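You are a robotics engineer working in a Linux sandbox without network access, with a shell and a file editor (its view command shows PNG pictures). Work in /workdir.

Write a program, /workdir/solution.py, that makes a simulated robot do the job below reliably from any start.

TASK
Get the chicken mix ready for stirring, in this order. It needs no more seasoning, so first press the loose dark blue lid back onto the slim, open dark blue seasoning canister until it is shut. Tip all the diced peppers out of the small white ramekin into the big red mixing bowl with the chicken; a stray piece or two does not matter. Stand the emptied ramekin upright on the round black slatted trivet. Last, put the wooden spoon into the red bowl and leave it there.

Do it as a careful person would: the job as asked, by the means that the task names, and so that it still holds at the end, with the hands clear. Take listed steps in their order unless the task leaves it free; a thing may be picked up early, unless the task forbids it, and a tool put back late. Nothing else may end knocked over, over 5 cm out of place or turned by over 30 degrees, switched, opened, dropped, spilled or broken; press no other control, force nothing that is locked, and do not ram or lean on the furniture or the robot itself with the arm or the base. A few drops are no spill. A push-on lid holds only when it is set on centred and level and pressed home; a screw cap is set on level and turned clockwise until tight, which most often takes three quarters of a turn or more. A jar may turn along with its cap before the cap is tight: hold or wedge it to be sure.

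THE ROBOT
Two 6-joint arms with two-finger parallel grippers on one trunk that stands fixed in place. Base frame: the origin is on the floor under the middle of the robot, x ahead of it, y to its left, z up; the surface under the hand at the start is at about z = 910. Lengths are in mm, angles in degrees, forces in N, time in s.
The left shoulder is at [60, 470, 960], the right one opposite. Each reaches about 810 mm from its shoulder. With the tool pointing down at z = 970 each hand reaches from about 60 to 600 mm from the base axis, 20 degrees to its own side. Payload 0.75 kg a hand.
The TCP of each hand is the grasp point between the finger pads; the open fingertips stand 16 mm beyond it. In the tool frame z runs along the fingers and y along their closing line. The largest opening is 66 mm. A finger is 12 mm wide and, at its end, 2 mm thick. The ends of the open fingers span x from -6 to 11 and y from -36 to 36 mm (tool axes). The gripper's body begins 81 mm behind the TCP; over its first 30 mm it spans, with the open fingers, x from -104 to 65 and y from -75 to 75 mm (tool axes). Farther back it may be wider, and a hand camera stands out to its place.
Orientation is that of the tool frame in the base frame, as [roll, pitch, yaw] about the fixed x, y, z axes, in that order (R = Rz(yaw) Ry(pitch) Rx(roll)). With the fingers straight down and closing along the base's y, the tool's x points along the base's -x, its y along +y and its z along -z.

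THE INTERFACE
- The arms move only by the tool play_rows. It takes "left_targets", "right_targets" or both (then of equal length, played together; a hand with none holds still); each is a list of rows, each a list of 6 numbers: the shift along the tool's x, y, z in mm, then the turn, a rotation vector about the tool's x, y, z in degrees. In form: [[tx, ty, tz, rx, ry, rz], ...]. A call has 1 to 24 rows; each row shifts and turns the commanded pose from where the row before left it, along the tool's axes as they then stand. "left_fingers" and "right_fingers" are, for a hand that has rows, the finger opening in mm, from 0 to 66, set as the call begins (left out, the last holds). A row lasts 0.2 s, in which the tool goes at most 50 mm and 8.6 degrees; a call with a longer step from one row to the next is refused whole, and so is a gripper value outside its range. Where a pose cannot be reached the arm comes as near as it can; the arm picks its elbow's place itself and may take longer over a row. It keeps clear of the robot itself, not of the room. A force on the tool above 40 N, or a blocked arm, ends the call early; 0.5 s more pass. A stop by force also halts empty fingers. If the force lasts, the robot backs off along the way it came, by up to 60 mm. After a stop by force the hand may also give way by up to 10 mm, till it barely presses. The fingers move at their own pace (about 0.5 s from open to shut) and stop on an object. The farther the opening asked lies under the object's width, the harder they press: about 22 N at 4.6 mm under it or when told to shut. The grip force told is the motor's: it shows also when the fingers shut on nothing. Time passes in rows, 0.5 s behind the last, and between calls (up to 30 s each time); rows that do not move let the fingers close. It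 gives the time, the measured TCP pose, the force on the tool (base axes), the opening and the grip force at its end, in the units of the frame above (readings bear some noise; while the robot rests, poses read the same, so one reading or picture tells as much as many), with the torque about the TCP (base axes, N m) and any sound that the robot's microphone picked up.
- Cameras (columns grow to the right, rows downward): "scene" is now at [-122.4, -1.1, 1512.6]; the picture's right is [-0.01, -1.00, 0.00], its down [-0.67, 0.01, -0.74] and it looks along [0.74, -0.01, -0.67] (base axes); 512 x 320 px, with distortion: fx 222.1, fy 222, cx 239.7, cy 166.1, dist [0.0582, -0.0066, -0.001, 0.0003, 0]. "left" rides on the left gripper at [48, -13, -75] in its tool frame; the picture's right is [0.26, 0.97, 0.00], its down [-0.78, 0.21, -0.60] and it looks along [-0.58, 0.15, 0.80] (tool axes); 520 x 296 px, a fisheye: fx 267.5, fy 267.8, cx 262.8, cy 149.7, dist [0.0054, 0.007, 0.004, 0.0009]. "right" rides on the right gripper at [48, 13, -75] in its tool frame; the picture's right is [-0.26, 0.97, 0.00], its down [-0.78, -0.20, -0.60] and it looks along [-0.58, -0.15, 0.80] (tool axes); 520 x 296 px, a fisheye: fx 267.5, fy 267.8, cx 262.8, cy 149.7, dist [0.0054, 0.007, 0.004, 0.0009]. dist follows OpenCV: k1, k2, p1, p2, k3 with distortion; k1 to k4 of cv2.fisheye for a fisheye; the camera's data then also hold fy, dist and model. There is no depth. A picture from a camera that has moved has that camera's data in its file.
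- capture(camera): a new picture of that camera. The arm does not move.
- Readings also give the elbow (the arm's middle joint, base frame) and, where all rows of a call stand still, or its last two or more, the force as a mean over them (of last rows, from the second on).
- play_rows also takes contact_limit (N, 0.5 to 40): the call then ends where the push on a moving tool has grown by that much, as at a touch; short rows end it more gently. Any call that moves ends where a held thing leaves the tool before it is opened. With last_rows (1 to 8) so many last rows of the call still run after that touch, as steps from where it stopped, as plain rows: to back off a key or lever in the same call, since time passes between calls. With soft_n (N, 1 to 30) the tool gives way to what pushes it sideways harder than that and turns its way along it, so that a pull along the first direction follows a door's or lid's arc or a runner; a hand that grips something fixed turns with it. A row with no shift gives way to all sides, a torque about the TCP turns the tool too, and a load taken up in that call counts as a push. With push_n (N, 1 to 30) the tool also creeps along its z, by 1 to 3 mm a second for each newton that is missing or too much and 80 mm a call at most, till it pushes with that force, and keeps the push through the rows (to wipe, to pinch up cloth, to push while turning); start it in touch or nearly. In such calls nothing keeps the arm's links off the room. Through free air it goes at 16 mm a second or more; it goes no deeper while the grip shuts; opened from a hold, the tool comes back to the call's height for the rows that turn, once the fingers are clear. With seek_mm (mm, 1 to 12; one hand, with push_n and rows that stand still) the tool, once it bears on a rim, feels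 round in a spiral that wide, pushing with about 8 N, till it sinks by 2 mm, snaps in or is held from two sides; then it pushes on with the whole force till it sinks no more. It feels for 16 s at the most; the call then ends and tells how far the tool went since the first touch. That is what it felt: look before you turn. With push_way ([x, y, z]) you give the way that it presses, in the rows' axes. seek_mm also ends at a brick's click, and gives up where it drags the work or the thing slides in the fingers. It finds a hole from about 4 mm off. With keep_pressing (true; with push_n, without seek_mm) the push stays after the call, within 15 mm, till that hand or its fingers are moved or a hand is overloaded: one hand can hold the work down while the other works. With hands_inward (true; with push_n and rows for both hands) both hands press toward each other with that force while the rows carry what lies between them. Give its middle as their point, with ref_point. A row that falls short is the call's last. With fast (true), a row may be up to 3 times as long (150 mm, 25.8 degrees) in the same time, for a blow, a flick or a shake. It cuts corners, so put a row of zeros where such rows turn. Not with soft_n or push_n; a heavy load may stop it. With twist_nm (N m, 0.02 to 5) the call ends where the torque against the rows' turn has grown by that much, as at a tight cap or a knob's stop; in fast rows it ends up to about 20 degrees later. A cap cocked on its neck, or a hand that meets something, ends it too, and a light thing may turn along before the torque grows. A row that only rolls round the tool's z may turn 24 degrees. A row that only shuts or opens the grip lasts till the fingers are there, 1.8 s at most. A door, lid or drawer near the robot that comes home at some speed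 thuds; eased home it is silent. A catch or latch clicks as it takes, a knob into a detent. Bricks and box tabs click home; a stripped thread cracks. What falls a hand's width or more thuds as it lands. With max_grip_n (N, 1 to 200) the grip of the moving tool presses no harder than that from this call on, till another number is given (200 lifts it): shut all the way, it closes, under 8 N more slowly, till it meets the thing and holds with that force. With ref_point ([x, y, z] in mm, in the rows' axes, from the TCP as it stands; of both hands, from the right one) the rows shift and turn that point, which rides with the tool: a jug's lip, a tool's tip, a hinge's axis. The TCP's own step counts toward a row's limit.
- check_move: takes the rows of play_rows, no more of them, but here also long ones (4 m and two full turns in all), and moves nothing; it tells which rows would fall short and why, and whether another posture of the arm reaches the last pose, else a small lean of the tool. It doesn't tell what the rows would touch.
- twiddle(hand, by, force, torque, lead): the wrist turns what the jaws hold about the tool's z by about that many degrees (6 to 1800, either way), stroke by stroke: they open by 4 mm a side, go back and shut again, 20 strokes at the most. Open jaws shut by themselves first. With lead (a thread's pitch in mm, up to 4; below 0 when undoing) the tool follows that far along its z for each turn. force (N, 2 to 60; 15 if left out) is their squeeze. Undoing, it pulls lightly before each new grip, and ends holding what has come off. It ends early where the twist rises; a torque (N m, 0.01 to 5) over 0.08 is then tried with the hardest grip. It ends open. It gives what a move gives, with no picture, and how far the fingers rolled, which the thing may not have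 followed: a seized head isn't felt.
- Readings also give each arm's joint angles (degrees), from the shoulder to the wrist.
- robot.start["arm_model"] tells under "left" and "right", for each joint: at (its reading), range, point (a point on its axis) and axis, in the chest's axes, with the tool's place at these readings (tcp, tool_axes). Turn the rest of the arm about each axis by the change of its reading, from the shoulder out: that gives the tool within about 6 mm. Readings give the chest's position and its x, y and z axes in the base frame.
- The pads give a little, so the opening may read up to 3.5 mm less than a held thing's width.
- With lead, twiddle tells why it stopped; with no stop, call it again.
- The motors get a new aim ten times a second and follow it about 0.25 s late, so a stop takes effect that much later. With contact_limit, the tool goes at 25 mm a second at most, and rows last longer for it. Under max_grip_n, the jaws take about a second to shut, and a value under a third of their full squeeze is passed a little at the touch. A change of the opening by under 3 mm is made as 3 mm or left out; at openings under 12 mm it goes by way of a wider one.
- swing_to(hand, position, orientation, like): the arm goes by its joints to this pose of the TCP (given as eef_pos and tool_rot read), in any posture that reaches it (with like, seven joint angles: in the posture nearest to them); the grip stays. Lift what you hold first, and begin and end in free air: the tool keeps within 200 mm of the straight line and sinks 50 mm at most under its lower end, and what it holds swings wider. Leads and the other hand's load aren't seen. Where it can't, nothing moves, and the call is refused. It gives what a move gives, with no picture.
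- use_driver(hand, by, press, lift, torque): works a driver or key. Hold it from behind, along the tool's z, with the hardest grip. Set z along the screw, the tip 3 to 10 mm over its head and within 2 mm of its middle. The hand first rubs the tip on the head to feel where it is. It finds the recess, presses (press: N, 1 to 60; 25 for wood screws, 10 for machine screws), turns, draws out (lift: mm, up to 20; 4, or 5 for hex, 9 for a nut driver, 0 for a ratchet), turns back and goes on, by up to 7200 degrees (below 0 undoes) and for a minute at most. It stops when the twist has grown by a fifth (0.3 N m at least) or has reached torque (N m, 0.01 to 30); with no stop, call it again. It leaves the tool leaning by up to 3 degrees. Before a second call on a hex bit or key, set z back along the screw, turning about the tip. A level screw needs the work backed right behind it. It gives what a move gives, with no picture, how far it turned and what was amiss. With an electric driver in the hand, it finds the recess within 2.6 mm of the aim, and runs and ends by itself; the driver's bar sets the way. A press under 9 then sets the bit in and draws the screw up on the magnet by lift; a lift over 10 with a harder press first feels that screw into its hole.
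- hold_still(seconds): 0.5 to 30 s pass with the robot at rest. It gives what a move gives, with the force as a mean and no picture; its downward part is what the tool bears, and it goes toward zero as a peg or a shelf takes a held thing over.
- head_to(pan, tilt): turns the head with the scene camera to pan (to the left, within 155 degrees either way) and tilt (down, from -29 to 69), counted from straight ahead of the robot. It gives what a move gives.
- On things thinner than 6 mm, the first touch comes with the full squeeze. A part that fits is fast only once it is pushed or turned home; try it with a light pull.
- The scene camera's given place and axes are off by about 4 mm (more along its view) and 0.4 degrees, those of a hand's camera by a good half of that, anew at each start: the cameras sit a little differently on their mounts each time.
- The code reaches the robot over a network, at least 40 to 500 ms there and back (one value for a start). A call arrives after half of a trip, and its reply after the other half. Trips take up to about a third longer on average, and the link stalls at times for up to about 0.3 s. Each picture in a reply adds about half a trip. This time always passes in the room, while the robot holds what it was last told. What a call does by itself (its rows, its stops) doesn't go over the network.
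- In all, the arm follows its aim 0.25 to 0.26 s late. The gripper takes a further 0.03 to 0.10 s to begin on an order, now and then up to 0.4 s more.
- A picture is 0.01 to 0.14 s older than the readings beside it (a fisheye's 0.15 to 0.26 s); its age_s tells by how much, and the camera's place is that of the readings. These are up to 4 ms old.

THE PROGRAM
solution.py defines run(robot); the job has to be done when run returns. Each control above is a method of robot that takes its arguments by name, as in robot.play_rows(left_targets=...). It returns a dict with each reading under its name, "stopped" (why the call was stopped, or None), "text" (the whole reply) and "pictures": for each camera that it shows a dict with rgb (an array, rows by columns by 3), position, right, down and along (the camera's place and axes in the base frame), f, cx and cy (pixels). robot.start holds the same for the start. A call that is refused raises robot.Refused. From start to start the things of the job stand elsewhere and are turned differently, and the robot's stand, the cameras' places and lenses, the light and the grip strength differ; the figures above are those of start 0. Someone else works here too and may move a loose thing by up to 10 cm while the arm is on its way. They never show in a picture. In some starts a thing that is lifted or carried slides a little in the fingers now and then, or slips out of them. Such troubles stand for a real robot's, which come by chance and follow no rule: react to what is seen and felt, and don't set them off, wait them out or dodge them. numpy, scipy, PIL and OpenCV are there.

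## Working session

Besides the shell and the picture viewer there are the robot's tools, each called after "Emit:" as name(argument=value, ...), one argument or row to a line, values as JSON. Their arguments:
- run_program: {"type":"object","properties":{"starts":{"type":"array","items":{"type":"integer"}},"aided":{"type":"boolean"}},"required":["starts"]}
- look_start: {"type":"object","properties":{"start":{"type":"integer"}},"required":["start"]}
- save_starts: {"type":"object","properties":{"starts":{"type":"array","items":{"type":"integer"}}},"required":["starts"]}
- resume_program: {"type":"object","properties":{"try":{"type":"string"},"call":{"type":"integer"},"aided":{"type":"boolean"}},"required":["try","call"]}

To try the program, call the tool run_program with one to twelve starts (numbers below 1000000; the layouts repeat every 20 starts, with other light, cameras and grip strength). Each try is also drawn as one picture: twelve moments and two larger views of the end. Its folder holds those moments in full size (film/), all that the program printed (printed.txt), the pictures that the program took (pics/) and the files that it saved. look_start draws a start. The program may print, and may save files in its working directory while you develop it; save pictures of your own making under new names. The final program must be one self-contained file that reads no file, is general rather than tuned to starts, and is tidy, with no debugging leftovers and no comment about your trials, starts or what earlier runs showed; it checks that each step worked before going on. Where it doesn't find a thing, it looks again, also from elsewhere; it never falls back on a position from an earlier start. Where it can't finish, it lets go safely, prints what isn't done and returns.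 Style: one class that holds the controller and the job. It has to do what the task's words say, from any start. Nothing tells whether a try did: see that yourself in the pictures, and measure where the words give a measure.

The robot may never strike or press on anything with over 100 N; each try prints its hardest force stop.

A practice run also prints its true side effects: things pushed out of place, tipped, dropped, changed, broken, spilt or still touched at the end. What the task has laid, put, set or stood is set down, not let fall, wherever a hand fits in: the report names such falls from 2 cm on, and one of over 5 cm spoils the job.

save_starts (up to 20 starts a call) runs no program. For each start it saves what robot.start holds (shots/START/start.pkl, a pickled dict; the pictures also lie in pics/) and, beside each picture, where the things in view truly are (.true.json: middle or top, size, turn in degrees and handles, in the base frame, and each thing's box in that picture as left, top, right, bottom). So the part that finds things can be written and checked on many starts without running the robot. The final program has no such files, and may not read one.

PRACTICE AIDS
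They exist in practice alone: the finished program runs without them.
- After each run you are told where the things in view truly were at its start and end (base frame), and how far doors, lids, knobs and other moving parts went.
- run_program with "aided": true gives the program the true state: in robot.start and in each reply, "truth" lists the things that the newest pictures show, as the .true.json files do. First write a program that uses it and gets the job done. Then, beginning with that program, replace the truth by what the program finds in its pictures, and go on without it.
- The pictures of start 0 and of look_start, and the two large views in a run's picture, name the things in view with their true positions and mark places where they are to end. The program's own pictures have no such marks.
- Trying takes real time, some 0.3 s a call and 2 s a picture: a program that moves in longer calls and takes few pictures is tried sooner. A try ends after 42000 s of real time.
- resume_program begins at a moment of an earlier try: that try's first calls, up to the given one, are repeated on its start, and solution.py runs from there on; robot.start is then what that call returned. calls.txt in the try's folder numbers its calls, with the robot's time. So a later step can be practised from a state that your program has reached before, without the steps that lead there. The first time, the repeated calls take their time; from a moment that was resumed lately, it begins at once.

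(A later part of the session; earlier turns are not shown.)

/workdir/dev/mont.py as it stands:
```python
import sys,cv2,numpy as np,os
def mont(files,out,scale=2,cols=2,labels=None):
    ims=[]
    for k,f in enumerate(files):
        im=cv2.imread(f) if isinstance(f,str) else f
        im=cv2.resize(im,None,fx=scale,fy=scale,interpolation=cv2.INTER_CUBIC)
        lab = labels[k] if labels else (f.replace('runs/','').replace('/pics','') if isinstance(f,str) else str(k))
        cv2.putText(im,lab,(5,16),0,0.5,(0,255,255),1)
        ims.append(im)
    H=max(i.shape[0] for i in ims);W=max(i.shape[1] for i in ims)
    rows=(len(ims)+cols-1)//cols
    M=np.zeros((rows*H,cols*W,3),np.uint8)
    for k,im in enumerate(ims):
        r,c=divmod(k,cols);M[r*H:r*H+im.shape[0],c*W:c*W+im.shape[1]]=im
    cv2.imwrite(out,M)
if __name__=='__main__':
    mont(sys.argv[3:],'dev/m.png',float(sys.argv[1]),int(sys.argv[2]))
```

```bash
cd /workdir; cat dev/p2_see.py dev/p3_job.py dev/p9_run.py
```

```text
    # ---------------------------------------------------------------- pictures

    @staticmethod
    def axes_of(picture):
        return Rotation.from_matrix(np.array([picture[k] for k in ("right", "down", "along")]).T).as_matrix()

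    @staticmethod
    def view_of(picture, pos, rot):
        """The picture with the worktop's grey made white, and its camera; 'free' marks what may be used."""
        rgb = picture["rgb"].astype(np.float32)
        light = rgb.mean(2)
        grey = np.ptp(rgb, axis=2) <= np.maximum(0.3 * light, 8)
        low, high = np.percentile(light[grey], [60, 92])
        white = np.median(rgb[grey & (light >= low) & (light <= high)], axis=0) + 1e-3
        return SimpleNamespace(
            rgb=rgb / white, pos=pos, rot=rot, focus=np.array([picture["f"], picture["fy"]]),
            centre=np.array([picture["cx"], picture["cy"]]), dist=picture["dist"],
            on_hand=picture["model"] == "fisheye", free=np.ones(light.shape, np.float32), shades={})

    def look(self, camera):
        picture = self.call("capture", camera=camera)["pictures"][camera]
        if camera == "scene":
            return self.view_of(picture, np.array(picture["position"]), self.axes_of(picture))
        pos, rot = self.pose(camera)
        offset, axes = self.arm[camera].camera
        view = self.view_of(picture, pos + rot @ offset, rot @ axes)
        blade = [(9, -1, 17.5), (-2.5, -1, 17.5), (9, 3.5, 17.5), (-28, 5.5, -54), (20, 23, -36), (22, 3, -36), (-15, 26, -60)]
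        knuckle = [(20, 4, -32), (20, 30, -32), (30, 5, -44), (30, 30, -44), (30, 5, -60), (30, 32, -60), (-28, 5.5, -60), (-20, 40, -70)]
        for side, corners in product((-1, 1), (blade, knuckle)):
            corners = (corners + self.now[camera + "_width"] / 2 * Y) * (1, side, 1)
            self.hide(view, pos + corners @ rot.T)
        return view

    def hide(self, view, corners):
        """Leaves out the part of a view that a convex body covers."""
        points = np.concatenate([(corners[:, None] * t + corners * (1 - t)).reshape(-1, 3) for t in (0.25, 0.5)])
        hull = cv2.convexHull(self.project(view, points).round().astype(np.int32))
        cv2.fillConvexPoly(view.free, hull, 0.0)
        cv2.polylines(view.free, [hull], True, 0.0, 4)

    @staticmethod
    def project(view, points):
        x, y, z = np.moveaxis((points - view.pos) @ view.rot, -1, 0)
        if view.on_hand:
            r = np.hypot(x, y) + 1e-9
            angle = np.arctan2(r, z)
            gain = angle * np.polyval([*view.dist[::-1], 1.0], np.minimum(angle, 1.3) ** 2) / r
            x, y = x * gain, y * gain
        else:
            k1, k2, p1, p2, k3 = view.dist
            x, y = np.array([x, y]) / np.maximum(z, 1e-6)
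            r2 = np.minimum(x * x + y * y, 3.0)
            gain = np.polyval([k3, k2, k1, 1.0], r2) + np.clip(2 * p1 * y + 2 * p2 * x, -0.1, 0.1)
            x, y = x * gain + p2 * r2, y * gain + p1 * r2
        return np.stack([x, y], -1) * view.focus + view.centre

    @staticmethod
    def sample(image, pixels, outside="nearest"):
        return map_coordinates(image, [pixels[..., 1], pixels[..., 0]], order=1, mode=outside)

    @staticmethod
    def shade(view, name):
        """How much each pixel is of a colour, from 0 to 1; 'darkness' and 'warmth' are for finding edges."""
        if not view.shades:
            r, g, b = np.moveaxis(cv2.GaussianBlur(view.rgb, (0, 0), 0.6), 2, 0)
            light = (r + g + b) / 3
            view.shades = {"darkness": -light, "warmth": r + g - 2 * b}
            r, g, b = np.array([r, g, b]) / (light + 0.04)
            view.shades.update(
                red=ramp(r - g, 0.3, 0.7) * ramp(g - b, 0.3, 0.1),
                blue=ramp(b - r, 0.08, 0.22) * ramp(light, 0.95, 0.7),
                wood=ramp(r - b, 0.15, 0.36) * ramp(r - g, 0.0, 0.09) * ramp(g - b, 0.04, 0.14),
                green=ramp(g - np.maximum(r, b), 0.03, 0.2) * ramp(g - b, 0.2, 0.4),
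                pepper=ramp(np.maximum(r, g) - b, 0.2, 0.5),
                pale=ramp(light, 0.6, 0.85) * ramp(np.ptp([r, g, b], axis=0), 0.2, 0.1),
                dark=ramp(light, 0.72, 0.5) * ramp(np.ptp([r, g, b], axis=0), 0.4, 0.25))
        return view.shades[name]

    def likeness(self, view, looks, places, yaws):
        """How well each of the places, turned by its yaw from the way to the camera, has the colours of a thing."""
        score = 1.0
        yaws = np.radians(heading_of((view.pos - places).T) + yaws)[:, None]
        cos, sin = np.cos(yaws), np.sin(yaws)
        for words, points in looks:
            x, y, z = points.T
            pixels = self.project(view, places[:, None] + np.stack([cos * x - sin * y, sin * x + cos * y, z + 0 * cos], -1))
            seen = self.sample(view.free, pixels, "constant")
            shade = self.sample(self.shade(view, words.split()[-1]), pixels)
            hidden = np.maximum(0.4 * len(points) - seen.sum(1), 0.0)
            share = (shade * seen).sum(1) / (seen.sum(1) + hidden)
            if words.startswith("not"):
                share = 1 - share
            elif words.startswith("some"):
                share = np.minimum(0.2 + 3 * share + hidden / (0.4 * len(points)), 1.0)
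            score = score * share
        return score

    def spot(self, view, name, near, reach):
        """The place within reach of 'near' that looks most like the thing, or None."""
        least, looks = LOOKS[name]
        steps = np.arange(-reach, reach + 1, 7.0)
        places = near + np.array([*product(steps, steps, (0,))])
        pixels = self.project(view, places + looks[0][1][0, 2] * Z)
        places = places[(np.abs(pixels - view.centre) < 1.2 * view.centre).all(1) & (places[:, 0] > 150)]
        if not len(places):
            return None
        places = places[np.argsort(-self.likeness(view, looks[:2], places, 0.0))[:200]]
        turns = np.arange(0, 360, 3.0) if name == "spoon" else np.zeros(1)
        places, yaws = np.repeat(places, len(turns), 0), np.tile(turns, len(places))
        # A hand's camera is not quite where it is read, so for it the distance is searched as well.
        five = range(-2, 3)
        around = np.array([*product(five, five, five if view.on_hand else (0,), five if name == "spoon" else (0,))])
        for step in (3.0, 1.5, 0.75):
            best = self.likeness(view, looks, places, yaws).argmax()
            places = places[best] + step * (around[:, :3] * (1, 1, 0) + around[:, 2:3] * 0.015 * (places[best] - view.pos))
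            yaws = yaws[best] + 0.4 * step * around[:, 3]
        scores = self.likeness(view, looks, places, yaws)
        top = scores >= 0.98 * scores.max()
        pos = places[top].mean(0)
        found = SimpleNamespace(pos=pos, rot=turn(Z, heading_of(view.pos - pos) + yaws[top].mean()), score=scores.max())
        return found if found.score > least else None

    def fit(self, view, outline, pos, rot, spread, reaches=(10, 5, 3, 2)):
        """Shifts and turns an outline onto the edges in a view.

        outline(eye) gives (shade, points, tangents) for each edge, across which that shade falls off.
        'spread' tells how far the pose may be off; 'reaches' are the pixels searched in each round."""
        x, spread = np.zeros(6), np.array(spread, float)

        def place(x, points):
            return self.project(view, pos + x[:3] + points @ (turn(x[3:]) @ rot).T)

        for reach in reaches:
            steps = np.arange(-reach - 1, reach + 1.01, 0.25)
            parts = []
            for shade, points, tangents in outline((turn(x[3:]) @ rot).T @ (view.pos - pos - x[:3])):
                at = place(x, points)
                out = unit(place(x, points + 0.3 * tangents) - at) @ [[0, 1], [-1, 0]]
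                lines = at[:, None] + out[:, None] * steps[:, None]
                fall = -4 * gaussian_filter1d(self.sample(self.shade(view, shade), lines), 2.0, order=1, mode="nearest")
                fall *= self.sample(view.free, lines, "constant") > 0.9
                best = (fall * np.exp(-0.5 * (steps / reach) ** 2)).argmax(1)
                for _ in range(3):
                    best = np.clip(best, 1, len(steps) - 2)
                    before, peak, after = (fall[np.arange(len(best)), best + k] for k in (-1, 0, 1))
                    shift = steps[best] + 0.25 * np.clip((after - before) / (2 * (2 * peak - before - after) + 1e-9), -1, 1)
                    best = best + (after > peak) - (before > peak)
                seen = self.sample(view.free, at, "constant") > 0.9
                strong = seen & (peak > 0.015) & (before > 0) & (after > 0)
                parts.append((points, at + out * shift[:, None], out, strong * np.minimum(peak / 0.05, 1.0), seen))
            points, edges, normals, weights, seen = (np.concatenate(part) for part in zip(*parts))
            scale = 0.2 * reach
            for _ in range(6):
                at = place(x, points)
                miss = ((edges - at) * normals).sum(1)
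                slopes = np.stack([((place(x + 0.01 * d, points) - at) * normals).sum(1) / 0.01 for d in np.eye(6)], 1)
                trust = weights / (1 + (miss / scale) ** 2) ** 2 / (1.5 * scale) ** 2
                x += np.linalg.solve(slopes.T @ (slopes * trust[:, None]) + np.diag(spread ** -2),
                                     slopes.T @ (trust * miss) - x / spread ** 2)
        hits = (np.abs(miss) < 0.8) & (weights > 0)
        return SimpleNamespace(pos=pos + x[:3], rot=turn(x[3:]) @ rot, match=hits.sum() / max(seen.sum(), 0.3 * len(seen)))

    @staticmethod
    def arc(shade, radius, height, degrees):
        return shade, circle(radius, height, degrees), circle(1.0, 0.0, degrees + 90)

    @staticmethod
    def line(shade, a, b, count, trim):
        return shade, a + np.outer(np.linspace(trim, 1 - trim, count), b - a), np.tile(unit(b - a), (count, 1))

    def outline(self, name, eye):
        """The edges that a thing shows to an eye, about the middle of its rim (of the spoon: of its head)."""
        around = np.arange(-180, 180, 3.0)
        if name == "spoon":
            side = unit(np.cross(eye, X))
            neck, end = -50 * X, -248 * X
            oval = np.array([41.0, 24.5, 1.0])
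            head = around[np.abs(around) < 160]
            return [("warmth", circle(1, 6, head) * oval, unit(circle(1, 0, head + 90) * oval)),
                    self.line("warmth", neck + 5.3 * side, end + 6.4 * side, 50, 0.01),
                    self.line("warmth", end - 6.4 * side, neck - 5.3 * side, 50, 0.01)]
        if name == "ramekin":
            return [self.arc("darkness", 44.2, 0.0, around)]
        radius = SIZE[name][0]
        facing = np.degrees(np.arccos(min(radius / np.hypot(eye[0], eye[1]), 1.0)))
        near = heading_of(eye) + around[np.abs(around) < facing - 10]
        far = heading_of(eye) + around[np.abs(around) >= facing]
        if name == "lid":
            return [self.arc("darkness", radius, -7.0, near), self.arc("darkness", radius, -1.3, far)]
        return [self.arc("warmth", radius, -3.5, near[::2]), self.arc("warmth", radius, 0.0, far),
                self.arc("darkness", radius - 1.8, -0.5, around)]

    def find_camera(self, hand, picture):
        """Where a hand's camera really sits on the tool, from the fingers in its picture."""
        pos, rot = self.reading(hand)
        view = self.view_of(picture, rot.T @ (picture["position"] - pos), rot.T @ self.axes_of(picture))
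        finger = [(14.72, 15.56, -15), (8.18, 2.52, 16.74), (8.18, 0, 16.74), (-1.38, -0.06, 16.59), (-18.08, 4.5, -30)]
        edges = []
        for side in (-1, 1):
            corners = (finger + self.now[hand + "_width"] / 2 * Y) * (1, side, 1)
            for a, b, count, trim in ((0, 1, 16, 0.1), (2, 3, 8, 0.2), (3, 4, 16, 0.08)):
                edges.append(self.line("darkness", *corners[[a, b][::side]], count, trim))
        tool = self.fit(view, lambda eye: edges, np.zeros(3), np.eye(3), [2.5, 2.5, 3, 0.2, 0.2, 0.2], (16, 10, 5, 3, 2))
        return tool.rot.T @ (view.pos - tool.pos), tool.rot.T @ view.rot

    # ---------------------------------------------------------------- finding things

    def survey(self, *names):
        """Finds things with the head's camera, turning the head and clearing the hands away if need be."""
        missing = list(names)
        for head in (None, (0, 45), (-30, 50), (30, 50), (0, 62), (0, 40)):
            if head:
                for hand in self.arm:
                    if not self.arm[hand].load:
                        self.park(hand)
                self.call("head_to", pan=head[0], tilt=head[1])
            view = self.look("scene")
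            for name in tuple(missing):
                found = self.spot(view, name, self.at[name] * (1, 1, 0) + WORKTOP * Z, 150) if name in self.at else None
                found = found or self.spot(view, name, np.array([300.0, 0.0, WORKTOP]), 700)
                if found:
                    self.note(name, found)
                    missing.remove(name)
            if not missing:
                return
        raise RuntimeError("can't see the " + " or the ".join(missing))

    def note(self, name, found):
        self.at[name] = found.pos
        if name == "spoon":
            self.spoon_axes = found.rot

    def sight(self, hand, name, search=0.0, view=None):
        """Measures a thing with a hand's camera, searching that far about its last place; gives how far it was off.

        The things stand level, so a lean in the picture is the tool's own skew, and is corrected."""
        view = view or self.look(hand)
        start = SimpleNamespace(pos=self.at[name], rot=self.spoon_axes if name == "spoon" else np.eye(3))
        if search:
            start = self.spot(view, name, start.pos, search)
            if not start:
                raise RuntimeError("the %s is not where it was" % name)
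        rim = (10.0 if name == "spoon" else SIZE[name][1]) * Z
        tilt, yaw = (3.0 if search else 1.5), (5.0 if name == "spoon" else 0.01)
        found = max((self.fit(view, lambda eye: self.outline(name, eye), start.pos + rim, start.rot, [10, 10, 10, tilt, tilt, yaw], reaches)
                     for reaches in ((20, 12, 6, 3, 2), (10, 5, 3, 2))), key=lambda fit: fit.match)
        if found.match < 0.5:
            raise RuntimeError("the %s can't be made out" % name)
        pos, rot = self.pose(hand)
        level = turn(np.degrees(np.cross(found.rot[:, 2], Z))) if name != "spoon" else np.eye(3)
        self.arm[hand].skew = self.arm[hand].skew @ rot.T @ level @ rot
        found.pos = pos + level @ (found.pos - pos) - rim
        off = np.linalg.norm(found.pos - self.at[name])
        self.note(name, found)
        return off

    def hand_for(self, name):
        return "left" if self.at[name][1] > 0 else "right"

    def take_up(self, hand, name, axes=np.eye(3), rim=None):
        """Notes how a thing sits in the hand that has just shut on it."""
        pos, rot = self.pose(hand)
        rim = self.at[name] + SIZE[name][1] * Z if rim is None else rim
        self.arm[hand].load = SimpleNamespace(name=name, pos=rot.T @ (rim - pos), rot=rot.T @ axes, taken_at=(pos, rot))

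    def check_load(self, hand, spread=3.0):
        """Looks how the held thing sits in the fingers now."""
        load, view = self.arm[hand].load, self.look(hand)
        pos, rot = self.pose(hand)
        found = max((self.fit(view, lambda eye: self.outline(load.name, eye), pos + rot @ load.pos, rot @ load.rot,
                              [spread] * 5 + [spread if load.name == "spoon" else 0.01], reaches)
                     for reaches in ((20, 12, 6, 3, 2), (8, 4, 3, 2))), key=lambda fit: fit.match)
        if not self.holds(hand):
            raise RuntimeError("the %s has slipped" % load.name)
        if found.match > 0.5:
            load.pos, load.rot = rot.T @ (found.pos - pos), rot.T @ found.rot
        return view

    def holds(self, hand):
        return bool(self.arm[hand].load) and self.now[hand + "_width"] > 1.0 and self.now[hand + "_finger_force"] > 3.0

    def let_go(self, hand, opening):
        self.arm[hand].load = None
        self.grip(hand, opening)
        if self.now[hand + "_finger_force"] > 2.0:
            # The gripper leaves out very small changes, so the opening is asked for again from farther in.
            self.grip(hand, self.now[hand + "_width"] - 3.5)
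            self.grip(hand, opening)

    # ---------------------------------------------------------------- the lid
    # The lid is wider than the jaws open. They take it by a chord, leaning so that their edges reach towards its middle.

    @staticmethod
    def lid_pose(centre, heading, ahead, up, aside=0.0):
        """The pose that has the fingertips so far ahead of, above and beside a point."""
        rot = leaning(heading, 41.0)
        return centre + turn(Z, heading) @ (ahead, aside, up) - rot @ HEEL, rot

    def lid_heading(self, hand, centre, stations):
        options = []
        for offset in range(-100, 101, 10):
            heading = self.bearing(hand, centre) + offset
            poses = [self.lid_pose(centre, heading, *station) for station in stations]
            options.append((0.2 * abs(offset + 20), heading, poses))
        return self.choose(hand, options)

    def shut_canister(self):
        self.survey("canister", "lid", "bowl")
        hand = self.hand_for("lid")
        self.gauge_canister(hand)
        self.take_lid(hand)
        self.set_lid(hand)
        self.press_lid(hand)

    def gauge_canister(self, hand):
        """The held lid will hide the canister, so it is measured first, from where the hand will set the lid on.

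        It is also measured from the side; that view stays open and will tell whether it has been moved."""
        side = (-30, 35, 100 if hand == "right" else -100)
        rim = self.at["canister"] + 110 * Z
        heading, q = self.lid_heading(hand, rim, [(-70, 45), (15, 0), side])
        self.travel(hand, *self.lid_pose(rim, heading, -70, 45), q, fingers=66)
        self.sight(hand, "canister", 130)
        self.move(hand, self.lid_pose(self.at["canister"] + 110 * Z, heading, *side))
        side_pose = self.pose(hand)
        self.sight(hand, "canister", 40)
        from_side = self.at["canister"]
        self.move(hand, self.lid_pose(self.at["canister"] + 110 * Z, heading, 0, 22))
        self.sight(hand, "canister", 40)
        self.settle(hand, *self.lid_pose(self.at["canister"] + 110 * Z, heading, 5, 10), 1.5)
        self.sight(hand, "canister")
        self.gauge = SimpleNamespace(heading=heading, skew=self.arm[hand].skew, side_pose=side_pose,
                                     from_side=from_side, place=self.at["canister"])

    def take_lid(self, hand):
        heading, q = self.lid_heading(hand, self.at["lid"], [(-50, 55), (22, 0), (7, 0)])
        self.travel(hand, *self.lid_pose(self.at["lid"], heading, -50, 55), q, fingers=66)
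        self.sight(hand, "lid", 130)
        self.move(hand, self.lid_pose(self.at["lid"], heading, 0, 24))
        self.sight(hand, "lid", 40)
        self.settle(hand, *self.lid_pose(self.at["lid"], heading, 21, 12), 1.5)
        self.sight(hand, "lid")
        for ahead, up in ((21, 2.0), (13, 0.7), (7, 0.7)):
            self.settle(hand, *self.lid_pose(self.at["lid"], heading, ahead, up))
        self.grip(hand, 62.5)
        pos, rot = self.pose(hand)
        self.take_up(hand, "lid", rim=pos + rot @ HEEL - 15 * flat(heading) + 7 * Z)
        if not self.holds(hand) or self.now[hand + "_width"] < 64.0:
            self.let_go(hand, 66)
            raise RuntimeError("the lid is not deep enough in the fingers")

    def set_lid(self, hand):
        arm, gauge = self.arm[hand], self.gauge
        arm.skew = gauge.skew
        self.rise(hand, gauge.side_pose[0][2], step=15)
        self.move(hand, gauge.side_pose, step=15, swing=3)
        view = self.check_load(hand)
        pos, rot = self.pose(hand)
        self.hide(view, pos + (arm.load.pos + np.vstack([rings(0, 36), rings(-7, 36)]) @ arm.load.rot.T) @ rot.T)
        self.at["canister"] = gauge.from_side
        self.sight(hand, "canister", 130, view)
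        moved = self.at["canister"] - gauge.from_side
        self.at["canister"] = gauge.place + (moved if np.linalg.norm(moved) > 6 else 0)
        arm.skew, rot = gauge.skew, leaning(gauge.heading, 41.0)

        def lid_at(up):
            return self.at["canister"] + (117 + up) * Z - rot @ arm.load.pos, rot

        self.move(hand, lid_at(22), step=15)
        self.check_load(hand)
        for up, within in ((10, 1.0), (4, 0.5), (0, 0.5), (-2, 0.6), (-3.5, 0.8)):
            self.settle(hand, *lid_at(up), within, 4)
        self.check_load(hand)
        self.let_go(hand, 66)
        self.move(hand, (lid_at(25)[0] + 4 * flat(gauge.heading), rot), step=8)

    def press_lid(self, hand):
        top = self.at["lid"] = self.at["canister"] + 106.5 * Z
        heading = self.bearing(hand, top)

        def tips_at(lean, back, up):
            rot = leaning(heading, lean)
            return self.at["lid"] + (7 + up) * Z - back * flat(heading) - rot @ TIP, rot

        lean, _ = self.choose(hand, [(lean, lean, [tips_at(lean, 25, 25), tips_at(lean, 0, 0)]) for lean in range(0, 45, 5)], self.joints(hand))
        self.move(hand, tips_at(lean, 25, 30))
        self.sight(hand, "lid", 30)
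        self.move(hand, tips_at(lean, 0, 16), fingers=0, rest=2)
        self.settle(hand, *tips_at(lean, 0, 5), 1.2)
        snapped = False
        for force in (18, 30):
            self.move(hand, tips_at(lean, 0, -40), step=2.0, contact_limit=force)
            snapped = snapped or "snap" in self.now["text"]
        self.move(hand, tips_at(lean, 0, 20), step=10)
        self.move(hand, tips_at(lean, 25, 30), fingers=66, rest=1)
        self.sight(hand, "lid")
        if not snapped:
            raise RuntimeError("the lid has not snapped home")

    # ---------------------------------------------------------------- the job

    def run(self):
        self.shut_canister()


def run(robot):
    Cook(robot).run()
```

```bash
cd /workdir; cat dev/dbg.py; ls runs/014_start0 runs/014_start0/*/ | head -80; cat runs/014_start0/log.txt; cat runs/014_start0/printed.txt
```

```text
import pickle, builtins, os, traceback
np.set_printoptions(precision=1, suppress=True, linewidth=220)
_print = builtins.print
def log(*a):
    with open('log.txt', 'a') as f: _print(*a, file=f)
def print(*a): _print(*a); log('PRINT', *a)
def rv(R): return Rotation.from_matrix(R).as_rotvec(degrees=True)
TN = {'lid': 'canister lid', 'canister': 'seasoning canister', 'ramekin': 'ramekin', 'bowl': 'mixing bowl', 'trivet': 'trivet', 'spoon': 'wooden spoon'}
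class Dbg(Cook):
    n = 0; calls = 0
    def __init__(s, robot):
        s.truth = {}; s.views = []; s.fits = []; s.tnote(robot.start)
        super().__init__(robot); s.fits = []
    def tnote(s, r):
        for t in r.get('truth') or []:
            if isinstance(t, dict) and 'name' in t: s.truth[t['name']] = t
    def T(s, n):
        t = s.truth.get(TN[n])
        if not t: return np.full(3, np.nan)
        c = np.array(t['centre'], float)
        if n == 'spoon': return c + 108.5 * flat(t['yaw']) - 12 * Z
        return c - SIZE[n][1] / 2 * Z
    def tt(s, n):
        t = s.truth.get(TN[n]); return '%s %s tilt %s yaw %s' % (n, t['centre'], t['tilt'], t['yaw']) if t else ''
    def call(s, name, **a):
        r = super().call(name, **a); s.tnote(r); s.calls += 1
        if r['stopped']: log('   STOP', s.calls, name, r['stopped'][:110])
        extra = [l for l in r['text'].split('\n') if not l.startswith(('t:', 'left', 'right', 'chest', 'head ', 'taken', 'truth', 'stop'))]
        if extra: log('   TEXT', s.calls, extra)
        return r
    def view_of(s, picture, pos, rot):
        v = Cook.view_of(picture, pos, rot); v.raw = picture['rgb']; return v
    def look(s, c):
        v = super().look(c); s.views.append((c, v, {k: x for k, x in s.now.items() if k not in ('pictures', 'text', 'truth')}, {h: (a.skew, a.load and dict(vars(a.load))) for h, a in s.arm.items()}, dict(s.truth), dict(s.at))); s.fits = []; return v
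    def fit(s, view, outline, *a, **k):
        f = super().fit(view, outline, *a, **k)
        pts = np.vstack([p for _, p, _ in outline(f.rot.T @ (view.pos - f.pos))])
        s.fits.append((f.match, s.project(view, f.pos + pts @ f.rot.T), f.pos.copy(), f.rot)); return f
    def spot(s, view, name, near, reach):
        f = super().spot(view, name, near, reach); s.score = f.score if f else 0; return f
    def show(s, tag):
        v = s.views[-1][1]; im = cv2.resize(v.raw[:, :, ::-1], None, fx=2, fy=2, interpolation=cv2.INTER_CUBIC)
        if s.fits:
            for a in max(s.fits, key=lambda f: f[0])[1]:
                if np.abs(a).max() < 2000: cv2.circle(im, tuple(int(round(k * 2 + .5)) for k in a), 1, (0, 255, 0), -1)
        cv2.imwrite('d%02d_%s.jpg' % (len(s.views) - 1, tag), im)
    def st(s, h, tag=''):
        p, R = s.pose(h)
        log('%-12s c%d t=%.0f' % (tag, s.calls, s.now['t']), 'pos', p, 'lead', s.arm[h].aim[0] - p, 'F', np.array(s.now[h + '_ft_force']), 'w', s.now[h + '_width'], 'g', s.now[h + '_finger_force'], 'q', s.joints(h).round().astype(int))
    def survey(s, *names):
        super().survey(*names); log('survey c%d' % s.calls, *['%s %s %s' % (n, s.at[n][:2], (s.at[n] - s.T(n))[:2]) for n in names])
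    def sight(s, hand, name, search=0., view=None, **k):
        s.score = 0; s.fits = []
        try:
            off = super().sight(hand, name, search, view, **k); return off
        finally:
            s.show(name); log(' sight v%d' % (len(s.views) - 1), name, s.at[name], 'err', s.at[name] - s.T(name), 'skew', rv(s.arm[hand].skew), 'score %.2f' % s.score, 'match', *['%.2f' % f[0] for f in s.fits])
    def check_load(s, hand, *a, **k):
        l = s.arm[hand].load
        try: return super().check_load(hand, *a, **k)
        finally:
            s.show('held'); p, R = s.pose(hand)
            log(' load v%d' % (len(s.views) - 1), l.name, l.pos, 'tilt', (R @ l.rot)[:2, 2] * 57.3, 'at', p + R @ l.pos, 'w', s.now[hand + '_width'], 'g', s.now[hand + '_finger_force'], 'match', *['%.2f' % f[0] for f in s.fits], '| true', s.tt(l.name), s.T('canister') if l.name == 'lid' else '')
    def choose(s, hand, *a, **k):
        c, q = super().choose(hand, *a, **k); log(' choose', c if not isinstance(c, tuple) else [x for x in c if np.ndim(x) == 0], q.round()); return c, q
    def travel(s, hand, *a, **k):
        super().travel(hand, *a, **k); s.st(hand, ' travel')
    def grip(s, hand, o):
        super().grip(hand, o); s.st(hand, ' grip %.0f' % o)
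    def play(s, hand, *a, **k):
        r = super().play(hand, *a, **k)
        if 'contact_limit' in k: s.st(hand, ' touch %s' % r)
        return r
    def save(s):
        for c, v, *_ in s.views: v.rgb = None; v.shades = {}; v.free = v.free.astype(np.uint8)
        pickle.dump((s.robot.start, s.views), open('views.pkl', 'wb'))
def run(robot):
    j = EXP(robot)
    try: j.run()
    except Exception: log(traceback.format_exc()[-700:])
    log('END t=%.0f calls %d' % (j.now['t'], j.calls), *[j.tt(n) for n in TN]); j.save()
EXP = Dbg
runs/014_start0:
calls.txt
d01_canister.jpg
d02_canister.jpg
d03_canister.jpg
d04_canister.jpg
d05_lid.jpg
d06_lid.jpg
d07_lid.jpg
d08_canister.jpg
d08_held.jpg
film
film.png
log.txt
pics
printed.txt
solution.py
views.pkl

runs/014_start0/film/:
00_0s.png
01_0s.png
02_0s.png
03_7s.png
04_12s.png
05_18s.png
06_18s.png
07_24s.png
08_30s.png
09_37s.png
10_37s.png
11_41s.png

runs/014_start0/pics/:
000_left.json
000_left.png
000_right.json
000_right.png
000_scene.json
000_scene.png
001_scene.json
001_scene.png
004_right.json
004_right.png
007_right.json
007_right.png
009_right.json
009_right.png
014_right.json
014_right.png
019_right.json
019_right.png
021_right.json
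021_right.png
026_right.json
026_right.png
039_right.json
039_right.png
survey c1 canister [ 400.8 -285.9] [ 0.8 -5.9] lid [ 333.6 -384.9] [-6.4 -4.9] bowl [390.6 -54.4] [-9.4 -4.4]
 choose 8.37776068132479 [ 49. -29. 122. -30.  57.  50.]
 travel      c3 t=4 pos [ 327.2 -294.7 1079. ] lead [-2.  -2.3  4.5] F [6.  9.1 7.2] w 65.9 g 0.0 q [ 48 -28 122 -30  58  50]
 sight v1 canister [ 397.5 -278.6  909.9] err [-2.5  1.4 -0.1] skew [ 1.6 -0.7 -1.3] score 0.77 match 0.90 0.90
 sight v2 canister [ 395.8 -280.2  909.6] err [-4.2 -0.2 -0.4] skew [ 1.9 -0.8 -1.6] score 0.67 match 0.78 0.62
 sight v3 canister [ 397.2 -279.2  910.4] err [-2.8  0.8  0.4] skew [ 1.6 -0.1 -1.3] score 0.91 match 0.79 0.79
 sight v4 canister [ 397.8 -279.8  910.1] err [-2.2  0.2  0.1] skew [ 1.8 -0.5 -1.5] score 0.00 match 0.73 0.73
 choose -12.71593118062907 [ 54. -35. 146. -44.  60.  87.]
 travel      c15 t=18 pos [ 276.7 -373.1  985.3] lead [ 1.8  0.6 -1.8] F [ 1.4 -1.2  8.4] w 65.9 g 0.1 q [ 53 -38 146 -43  58  86]
 sight v5 lid [ 335.7 -379.7  905.8] err [-4.3  0.3 -4.7] skew [ 1.5 -0.5 -1.2] score 0.95 match 1.00 1.00
 sight v6 lid [ 335.9 -379.3  907.7] err [-4.1  0.7 -2.8] skew [ 1.4 -0.1 -1.2] score 0.87 match 0.99 0.99
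 sight v7 lid [ 337.5 -379.9  908.1] err [-2.5  0.1 -2.4] skew [ 1.5 -0.8 -1.3] score 0.00 match 1.00 1.00
 grip 62     c30 t=34 pos [ 337.5 -380.3  926.8] lead [3.9 2.  1.1] F [-6.7 -1.5  2.2] w 64.3 g 8.1 q [ 37 -21 148 -54  36  91]
 load v8 lid [15.8  0.2  2. ] tilt [0.7 2.4] at [ 330.2 -193.8 1049.1] w 64.3 g 8.2 match 0.62 0.65 | true lid [333.0, -195.0, 1047.0] tilt 2 yaw -70.0 [ 400. -280.  910.]
 sight v8 canister [ 395.8 -280.2  909.6] err [-4.2 -0.2 -0.4] skew [ 1.8 -0.5 -1.5] score 0.72 match 0.28 0.26
Traceback (most recent call last):
  File "solution.py", line 766, in run
    try: j.run()
         ~~~~~^^
  File "solution.py", line 684, in run
    self.shut_canister()
    ~~~~~~~~~~~~~~~~~~^^
  File "solution.py", line 593, in shut_canister
    self.set_lid(hand)
    ~~~~~~~~~~~~^^^^^^
  File "solution.py", line 642, in set_lid
    self.sight(hand, "canister", 130, view)
    ~~~~~~~~~~^^^^^^^^^^^^^^^^^^^^^^^^^^^^^
  File "solution.py", line 742, in sight
    off = super().sight(hand, name, search, view, **k); return off
  File "solution.py", line 529, in sight
    raise RuntimeError("the %s can't be made out" % name)
RuntimeError: the canister can't be made out

END t=40 calls 33 lid [333.0, -195.0, 1047.0] tilt 2 yaw -70.0 canister [400.0, -280.0, 965.0] tilt 0 yaw -90.0 ramekin [360.0, 190.0, 939.0] tilt 0 yaw -90.0 bowl [400.0, -50.0, 966.0] tilt 0 yaw -90.0 trivet [340.0, 360.0, 919.0] tilt 0 yaw -90.0 spoon [537.0, -345.0, 922.0] tilt 0 yaw -89.0
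```

```bash
cd /workdir; cat runs/014_start15/log.txt; python3 dev/mont.py 0.5 3 runs/014_start0/d0*.jpg
```

```text
survey c1 canister [ 522.4 -180.4] [22.4 -0.4] lid [ 455.1 -278.4] [15.1  1.6] bowl [514.   53.1] [14.   3.1]
 choose 12.056712903666991 [ 44.  -0.  95. -26.  52.  42.]
 travel      c3 t=4 pos [ 447.2 -197.  1081.5] lead [0.5 0.6 2. ] F [1.3 1.5 6.6] w 66.0 g 0.0 q [ 44   0  95 -26  52  42]
 sight v1 canister [ 499.1 -185.2  906.9] err [-0.9 -5.2 -3.1] skew [ 4.2 -2.4 -3.6] score 0.84 match 0.91 0.90
 sight v2 canister [ 496.7 -186.1  908.2] err [-3.3 -6.1 -1.8] skew [ 4.4 -3.1 -3.8] score 0.62 match 0.86 0.86
 sight v3 canister [ 499.6 -189.8  911.3] err [-0.4 -7.8  0.3] skew [ 6.5 -1.6 -5.3] score 0.90 match 0.78 0.66
 sight v4 canister [ 501.6 -195.7  913.1] err [-0.4 -9.7  1.1] skew [ 7.6 -1.2 -6.2] score 0.00 match 0.76 0.56
 choose 5.877635025259902 [ 40. -11. 127. -40.  35.  61.]
 travel      c15 t=15 pos [ 397.4 -284.6  984.2] lead [ 1.5  0.4 -0.7] F [0.5 0.4 6.9] w 66.0 g 0.0 q [ 34 -13 129 -24  27  50]
 sight v5 lid [ 438.8 -287.8  907.4] err [-1.2 -7.8 -3.1] skew [ 4.4 -0.9 -3.4] score 0.92 match 1.00 1.00
 sight v6 lid [ 439.3 -287.7  908.3] err [-0.7 -7.7 -2.2] skew [ 4.3 -0.6 -3.3] score 0.80 match 0.99 0.99
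 sight v7 lid [ 439.8 -287.3  909.7] err [-0.2 -7.3 -0.8] skew [ 4.6 -0.9 -3.6] score 0.00 match 0.84 0.83
 grip 62     c32 t=30 pos [ 439.9 -288.3  928.2] lead [-0.6 -0.2  6. ] F [3.2 2.1 0.3] w 64.7 g 13.2 q [ 31  -1 127 -40  18  61]
 load v8 lid [15.4 -0.3  3.6] tilt [-0.3  2.7] at [ 431.3 -102.7 1040.9] w 64.7 g 13.3 match 0.72 0.80 | true lid [432.0, -97.0, 1040.0] tilt 2 yaw -87.0 [ 503. -185.  910.]
 sight v8 canister [ 500.4 -193.7  908.2] err [-2.6 -8.7 -1.8] skew [ 4.3 -3.2 -3.7] score 0.55 match 0.80 0.80
 load v9 lid [15.5 -0.1  2.7] tilt [0.8 1.6] at [ 505.5 -201.4 1031.5] w 64.7 g 12.8 match 0.65 0.64 | true lid [505.0, -196.0, 1027.0] tilt 3 yaw -87.0 [ 503. -185.  910.]
 load v10 lid [15.8 -0.2  2.5] tilt [-1.1 -0. ] at [ 505.3 -203.7 1027.5] w 64.4 g 11.8 match 0.64 0.66 | true lid [504.0, -197.0, 1023.0] tilt 4 yaw -86.0 [ 502. -186.  910.]
 grip 66     c59 t=58 pos [ 515.4 -200.4 1036.5] lead [-0.1  0.2 -3.7] F [-7.6 -5.   3.2] w 66.0 g 0.0 q [33  9 92 -9 39 29]
Traceback (most recent call last):
  File "solution.py", line 766, in run
    try: j.run()
         ~~~~~^^
  File "solution.py", line 684, in run
    self.shut_canister()
    ~~~~~~~~~~~~~~~~~~^^
  File "solution.py", line 593, in shut_canister
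    self.set_lid(hand)
    ~~~~~~~~~~~~^^^^^^
  File "solution.py", line 656, in set_lid
    self.move(hand, (lid_at(25)[0] + 4 * flat(gauge.heading), rot), step=8)
                     ~~~~~~^^^^
  File "solution.py", line 648, in lid_at
    return self.at["canister"] + (117 + up) * Z - rot @ arm.load.pos, rot
                                                        ^^^^^^^^^^^^
AttributeError: 'NoneType' object has no attribute 'pos'

END t=58 calls 59 lid [504.0, -197.0, 1024.0] tilt 0 yaw -86.0 canister [501.0, -186.0, 965.0] tilt 0 yaw -92.0 ramekin [460.0, 290.0, 939.0] tilt 0 yaw -90.0 bowl [500.0, 50.0, 966.0] tilt 0 yaw -90.0 trivet [440.0, 460.0, 919.0] tilt 0 yaw -90.0 spoon [637.0, -245.0, 922.0] tilt 0 yaw -89.0
```

View /workdir/dev/m.png

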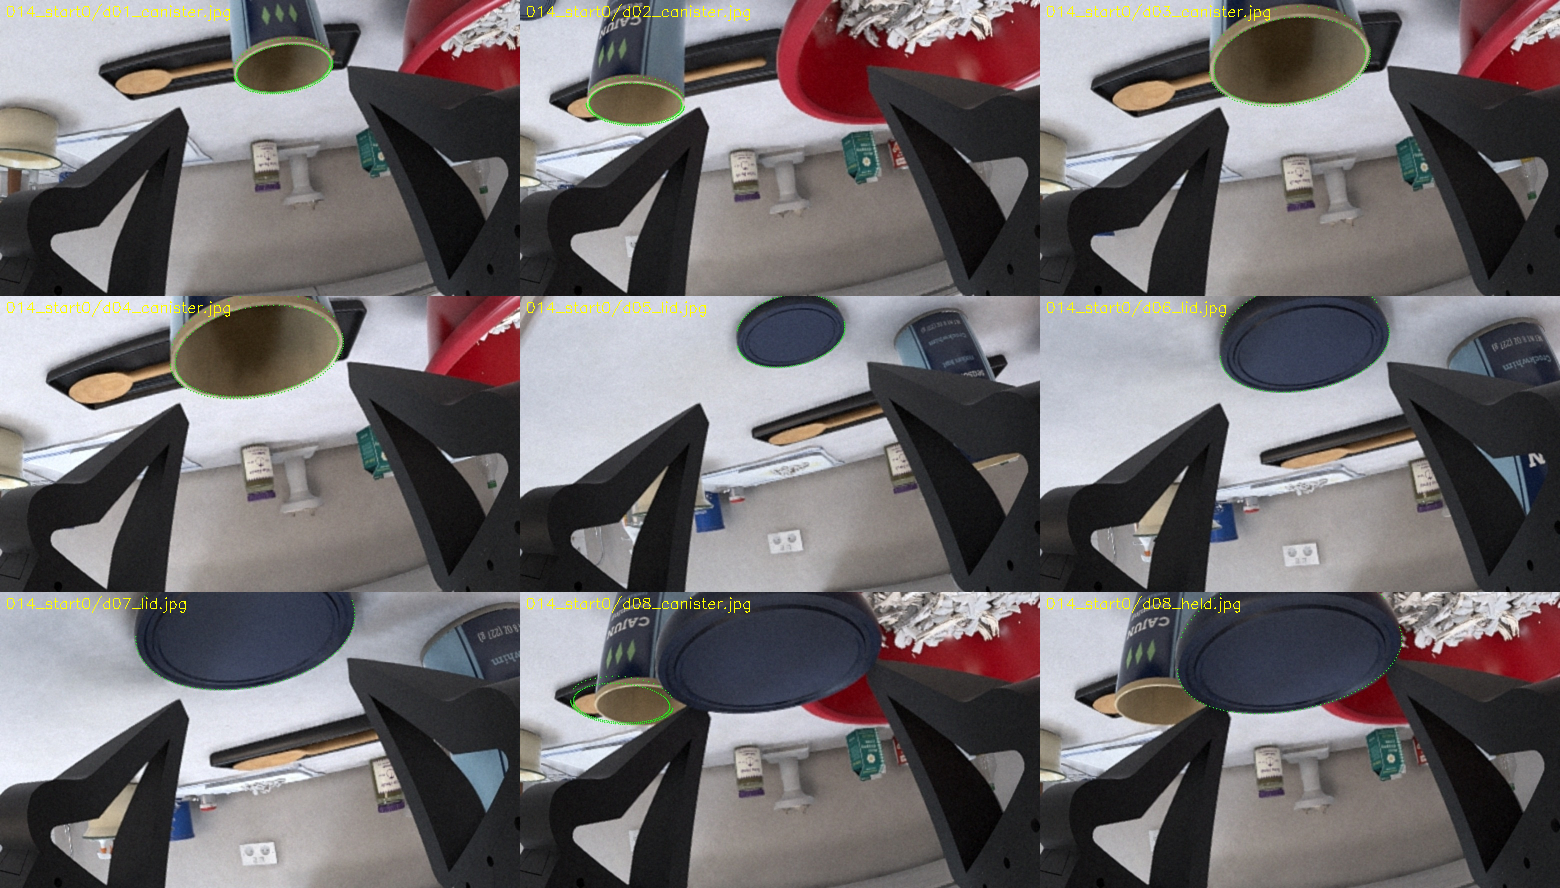

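```bash
cd /workdir; python3 dev/mont.py 0.5 3 runs/014_start15/d*.jpg; head -c 3000 runs/014_start15/calls.txt | cut -c1-200
```

```text
1 0.2 s capture
2 3.1 s swing_to
3 4.1 s play_rows
4 4.3 s capture
5 5.9 s play_rows
6 6.1 s capture
7 7.7 s play_rows
8 7.9 s capture
9 9.0 s play_rows
10 9.8 s play_rows
11 10.7 s play_rows
12 10.9 s capture
13 12.3 s play_rows
14 13.8 s swing_to
15 15.4 s play_rows
16 15.6 s capture
17 16.9 s play_rows
18 17.0 s capture
19 18.2 s play_rows
20 19.1 s play_rows
21 19.9 s play_rows
22 20.1 s capture
23 21.1 s play_rows
24 22.0 s play_rows
25 22.9 s play_rows
26 23.8 s play_rows
27 24.6 s play_rows
28 25.5 s play_rows
29 26.4 s play_rows
30 27.3 s play_rows
31 28.1 s play_rows
32 29.6 s play_rows
33 32.1 s play_rows
34 35.4 s play_rows
35 35.5 s capture
36 38.2 s play_rows
37 38.4 s capture
38 39.5 s play_rows
39 40.3 s play_rows
40 41.2 s play_rows
41 42.1 s play_rows
42 42.9 s play_rows
43 43.8 s play_rows
44 44.7 s play_rows
45 45.6 s play_rows
46 46.4 s play_rows
47 47.3 s play_rows
48 48.2 s play_rows
49 49.1 s play_rows
50 49.9 s play_rows
51 50.8 s play_rows
52 51.7 s play_rows
53 52.6 s play_rows
54 53.4 s play_rows
55 54.3 s play_rows
56 55.2 s play_rows
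57 56.0 s play_rows
58 56.2 s capture
59 57.8 s play_rows
```

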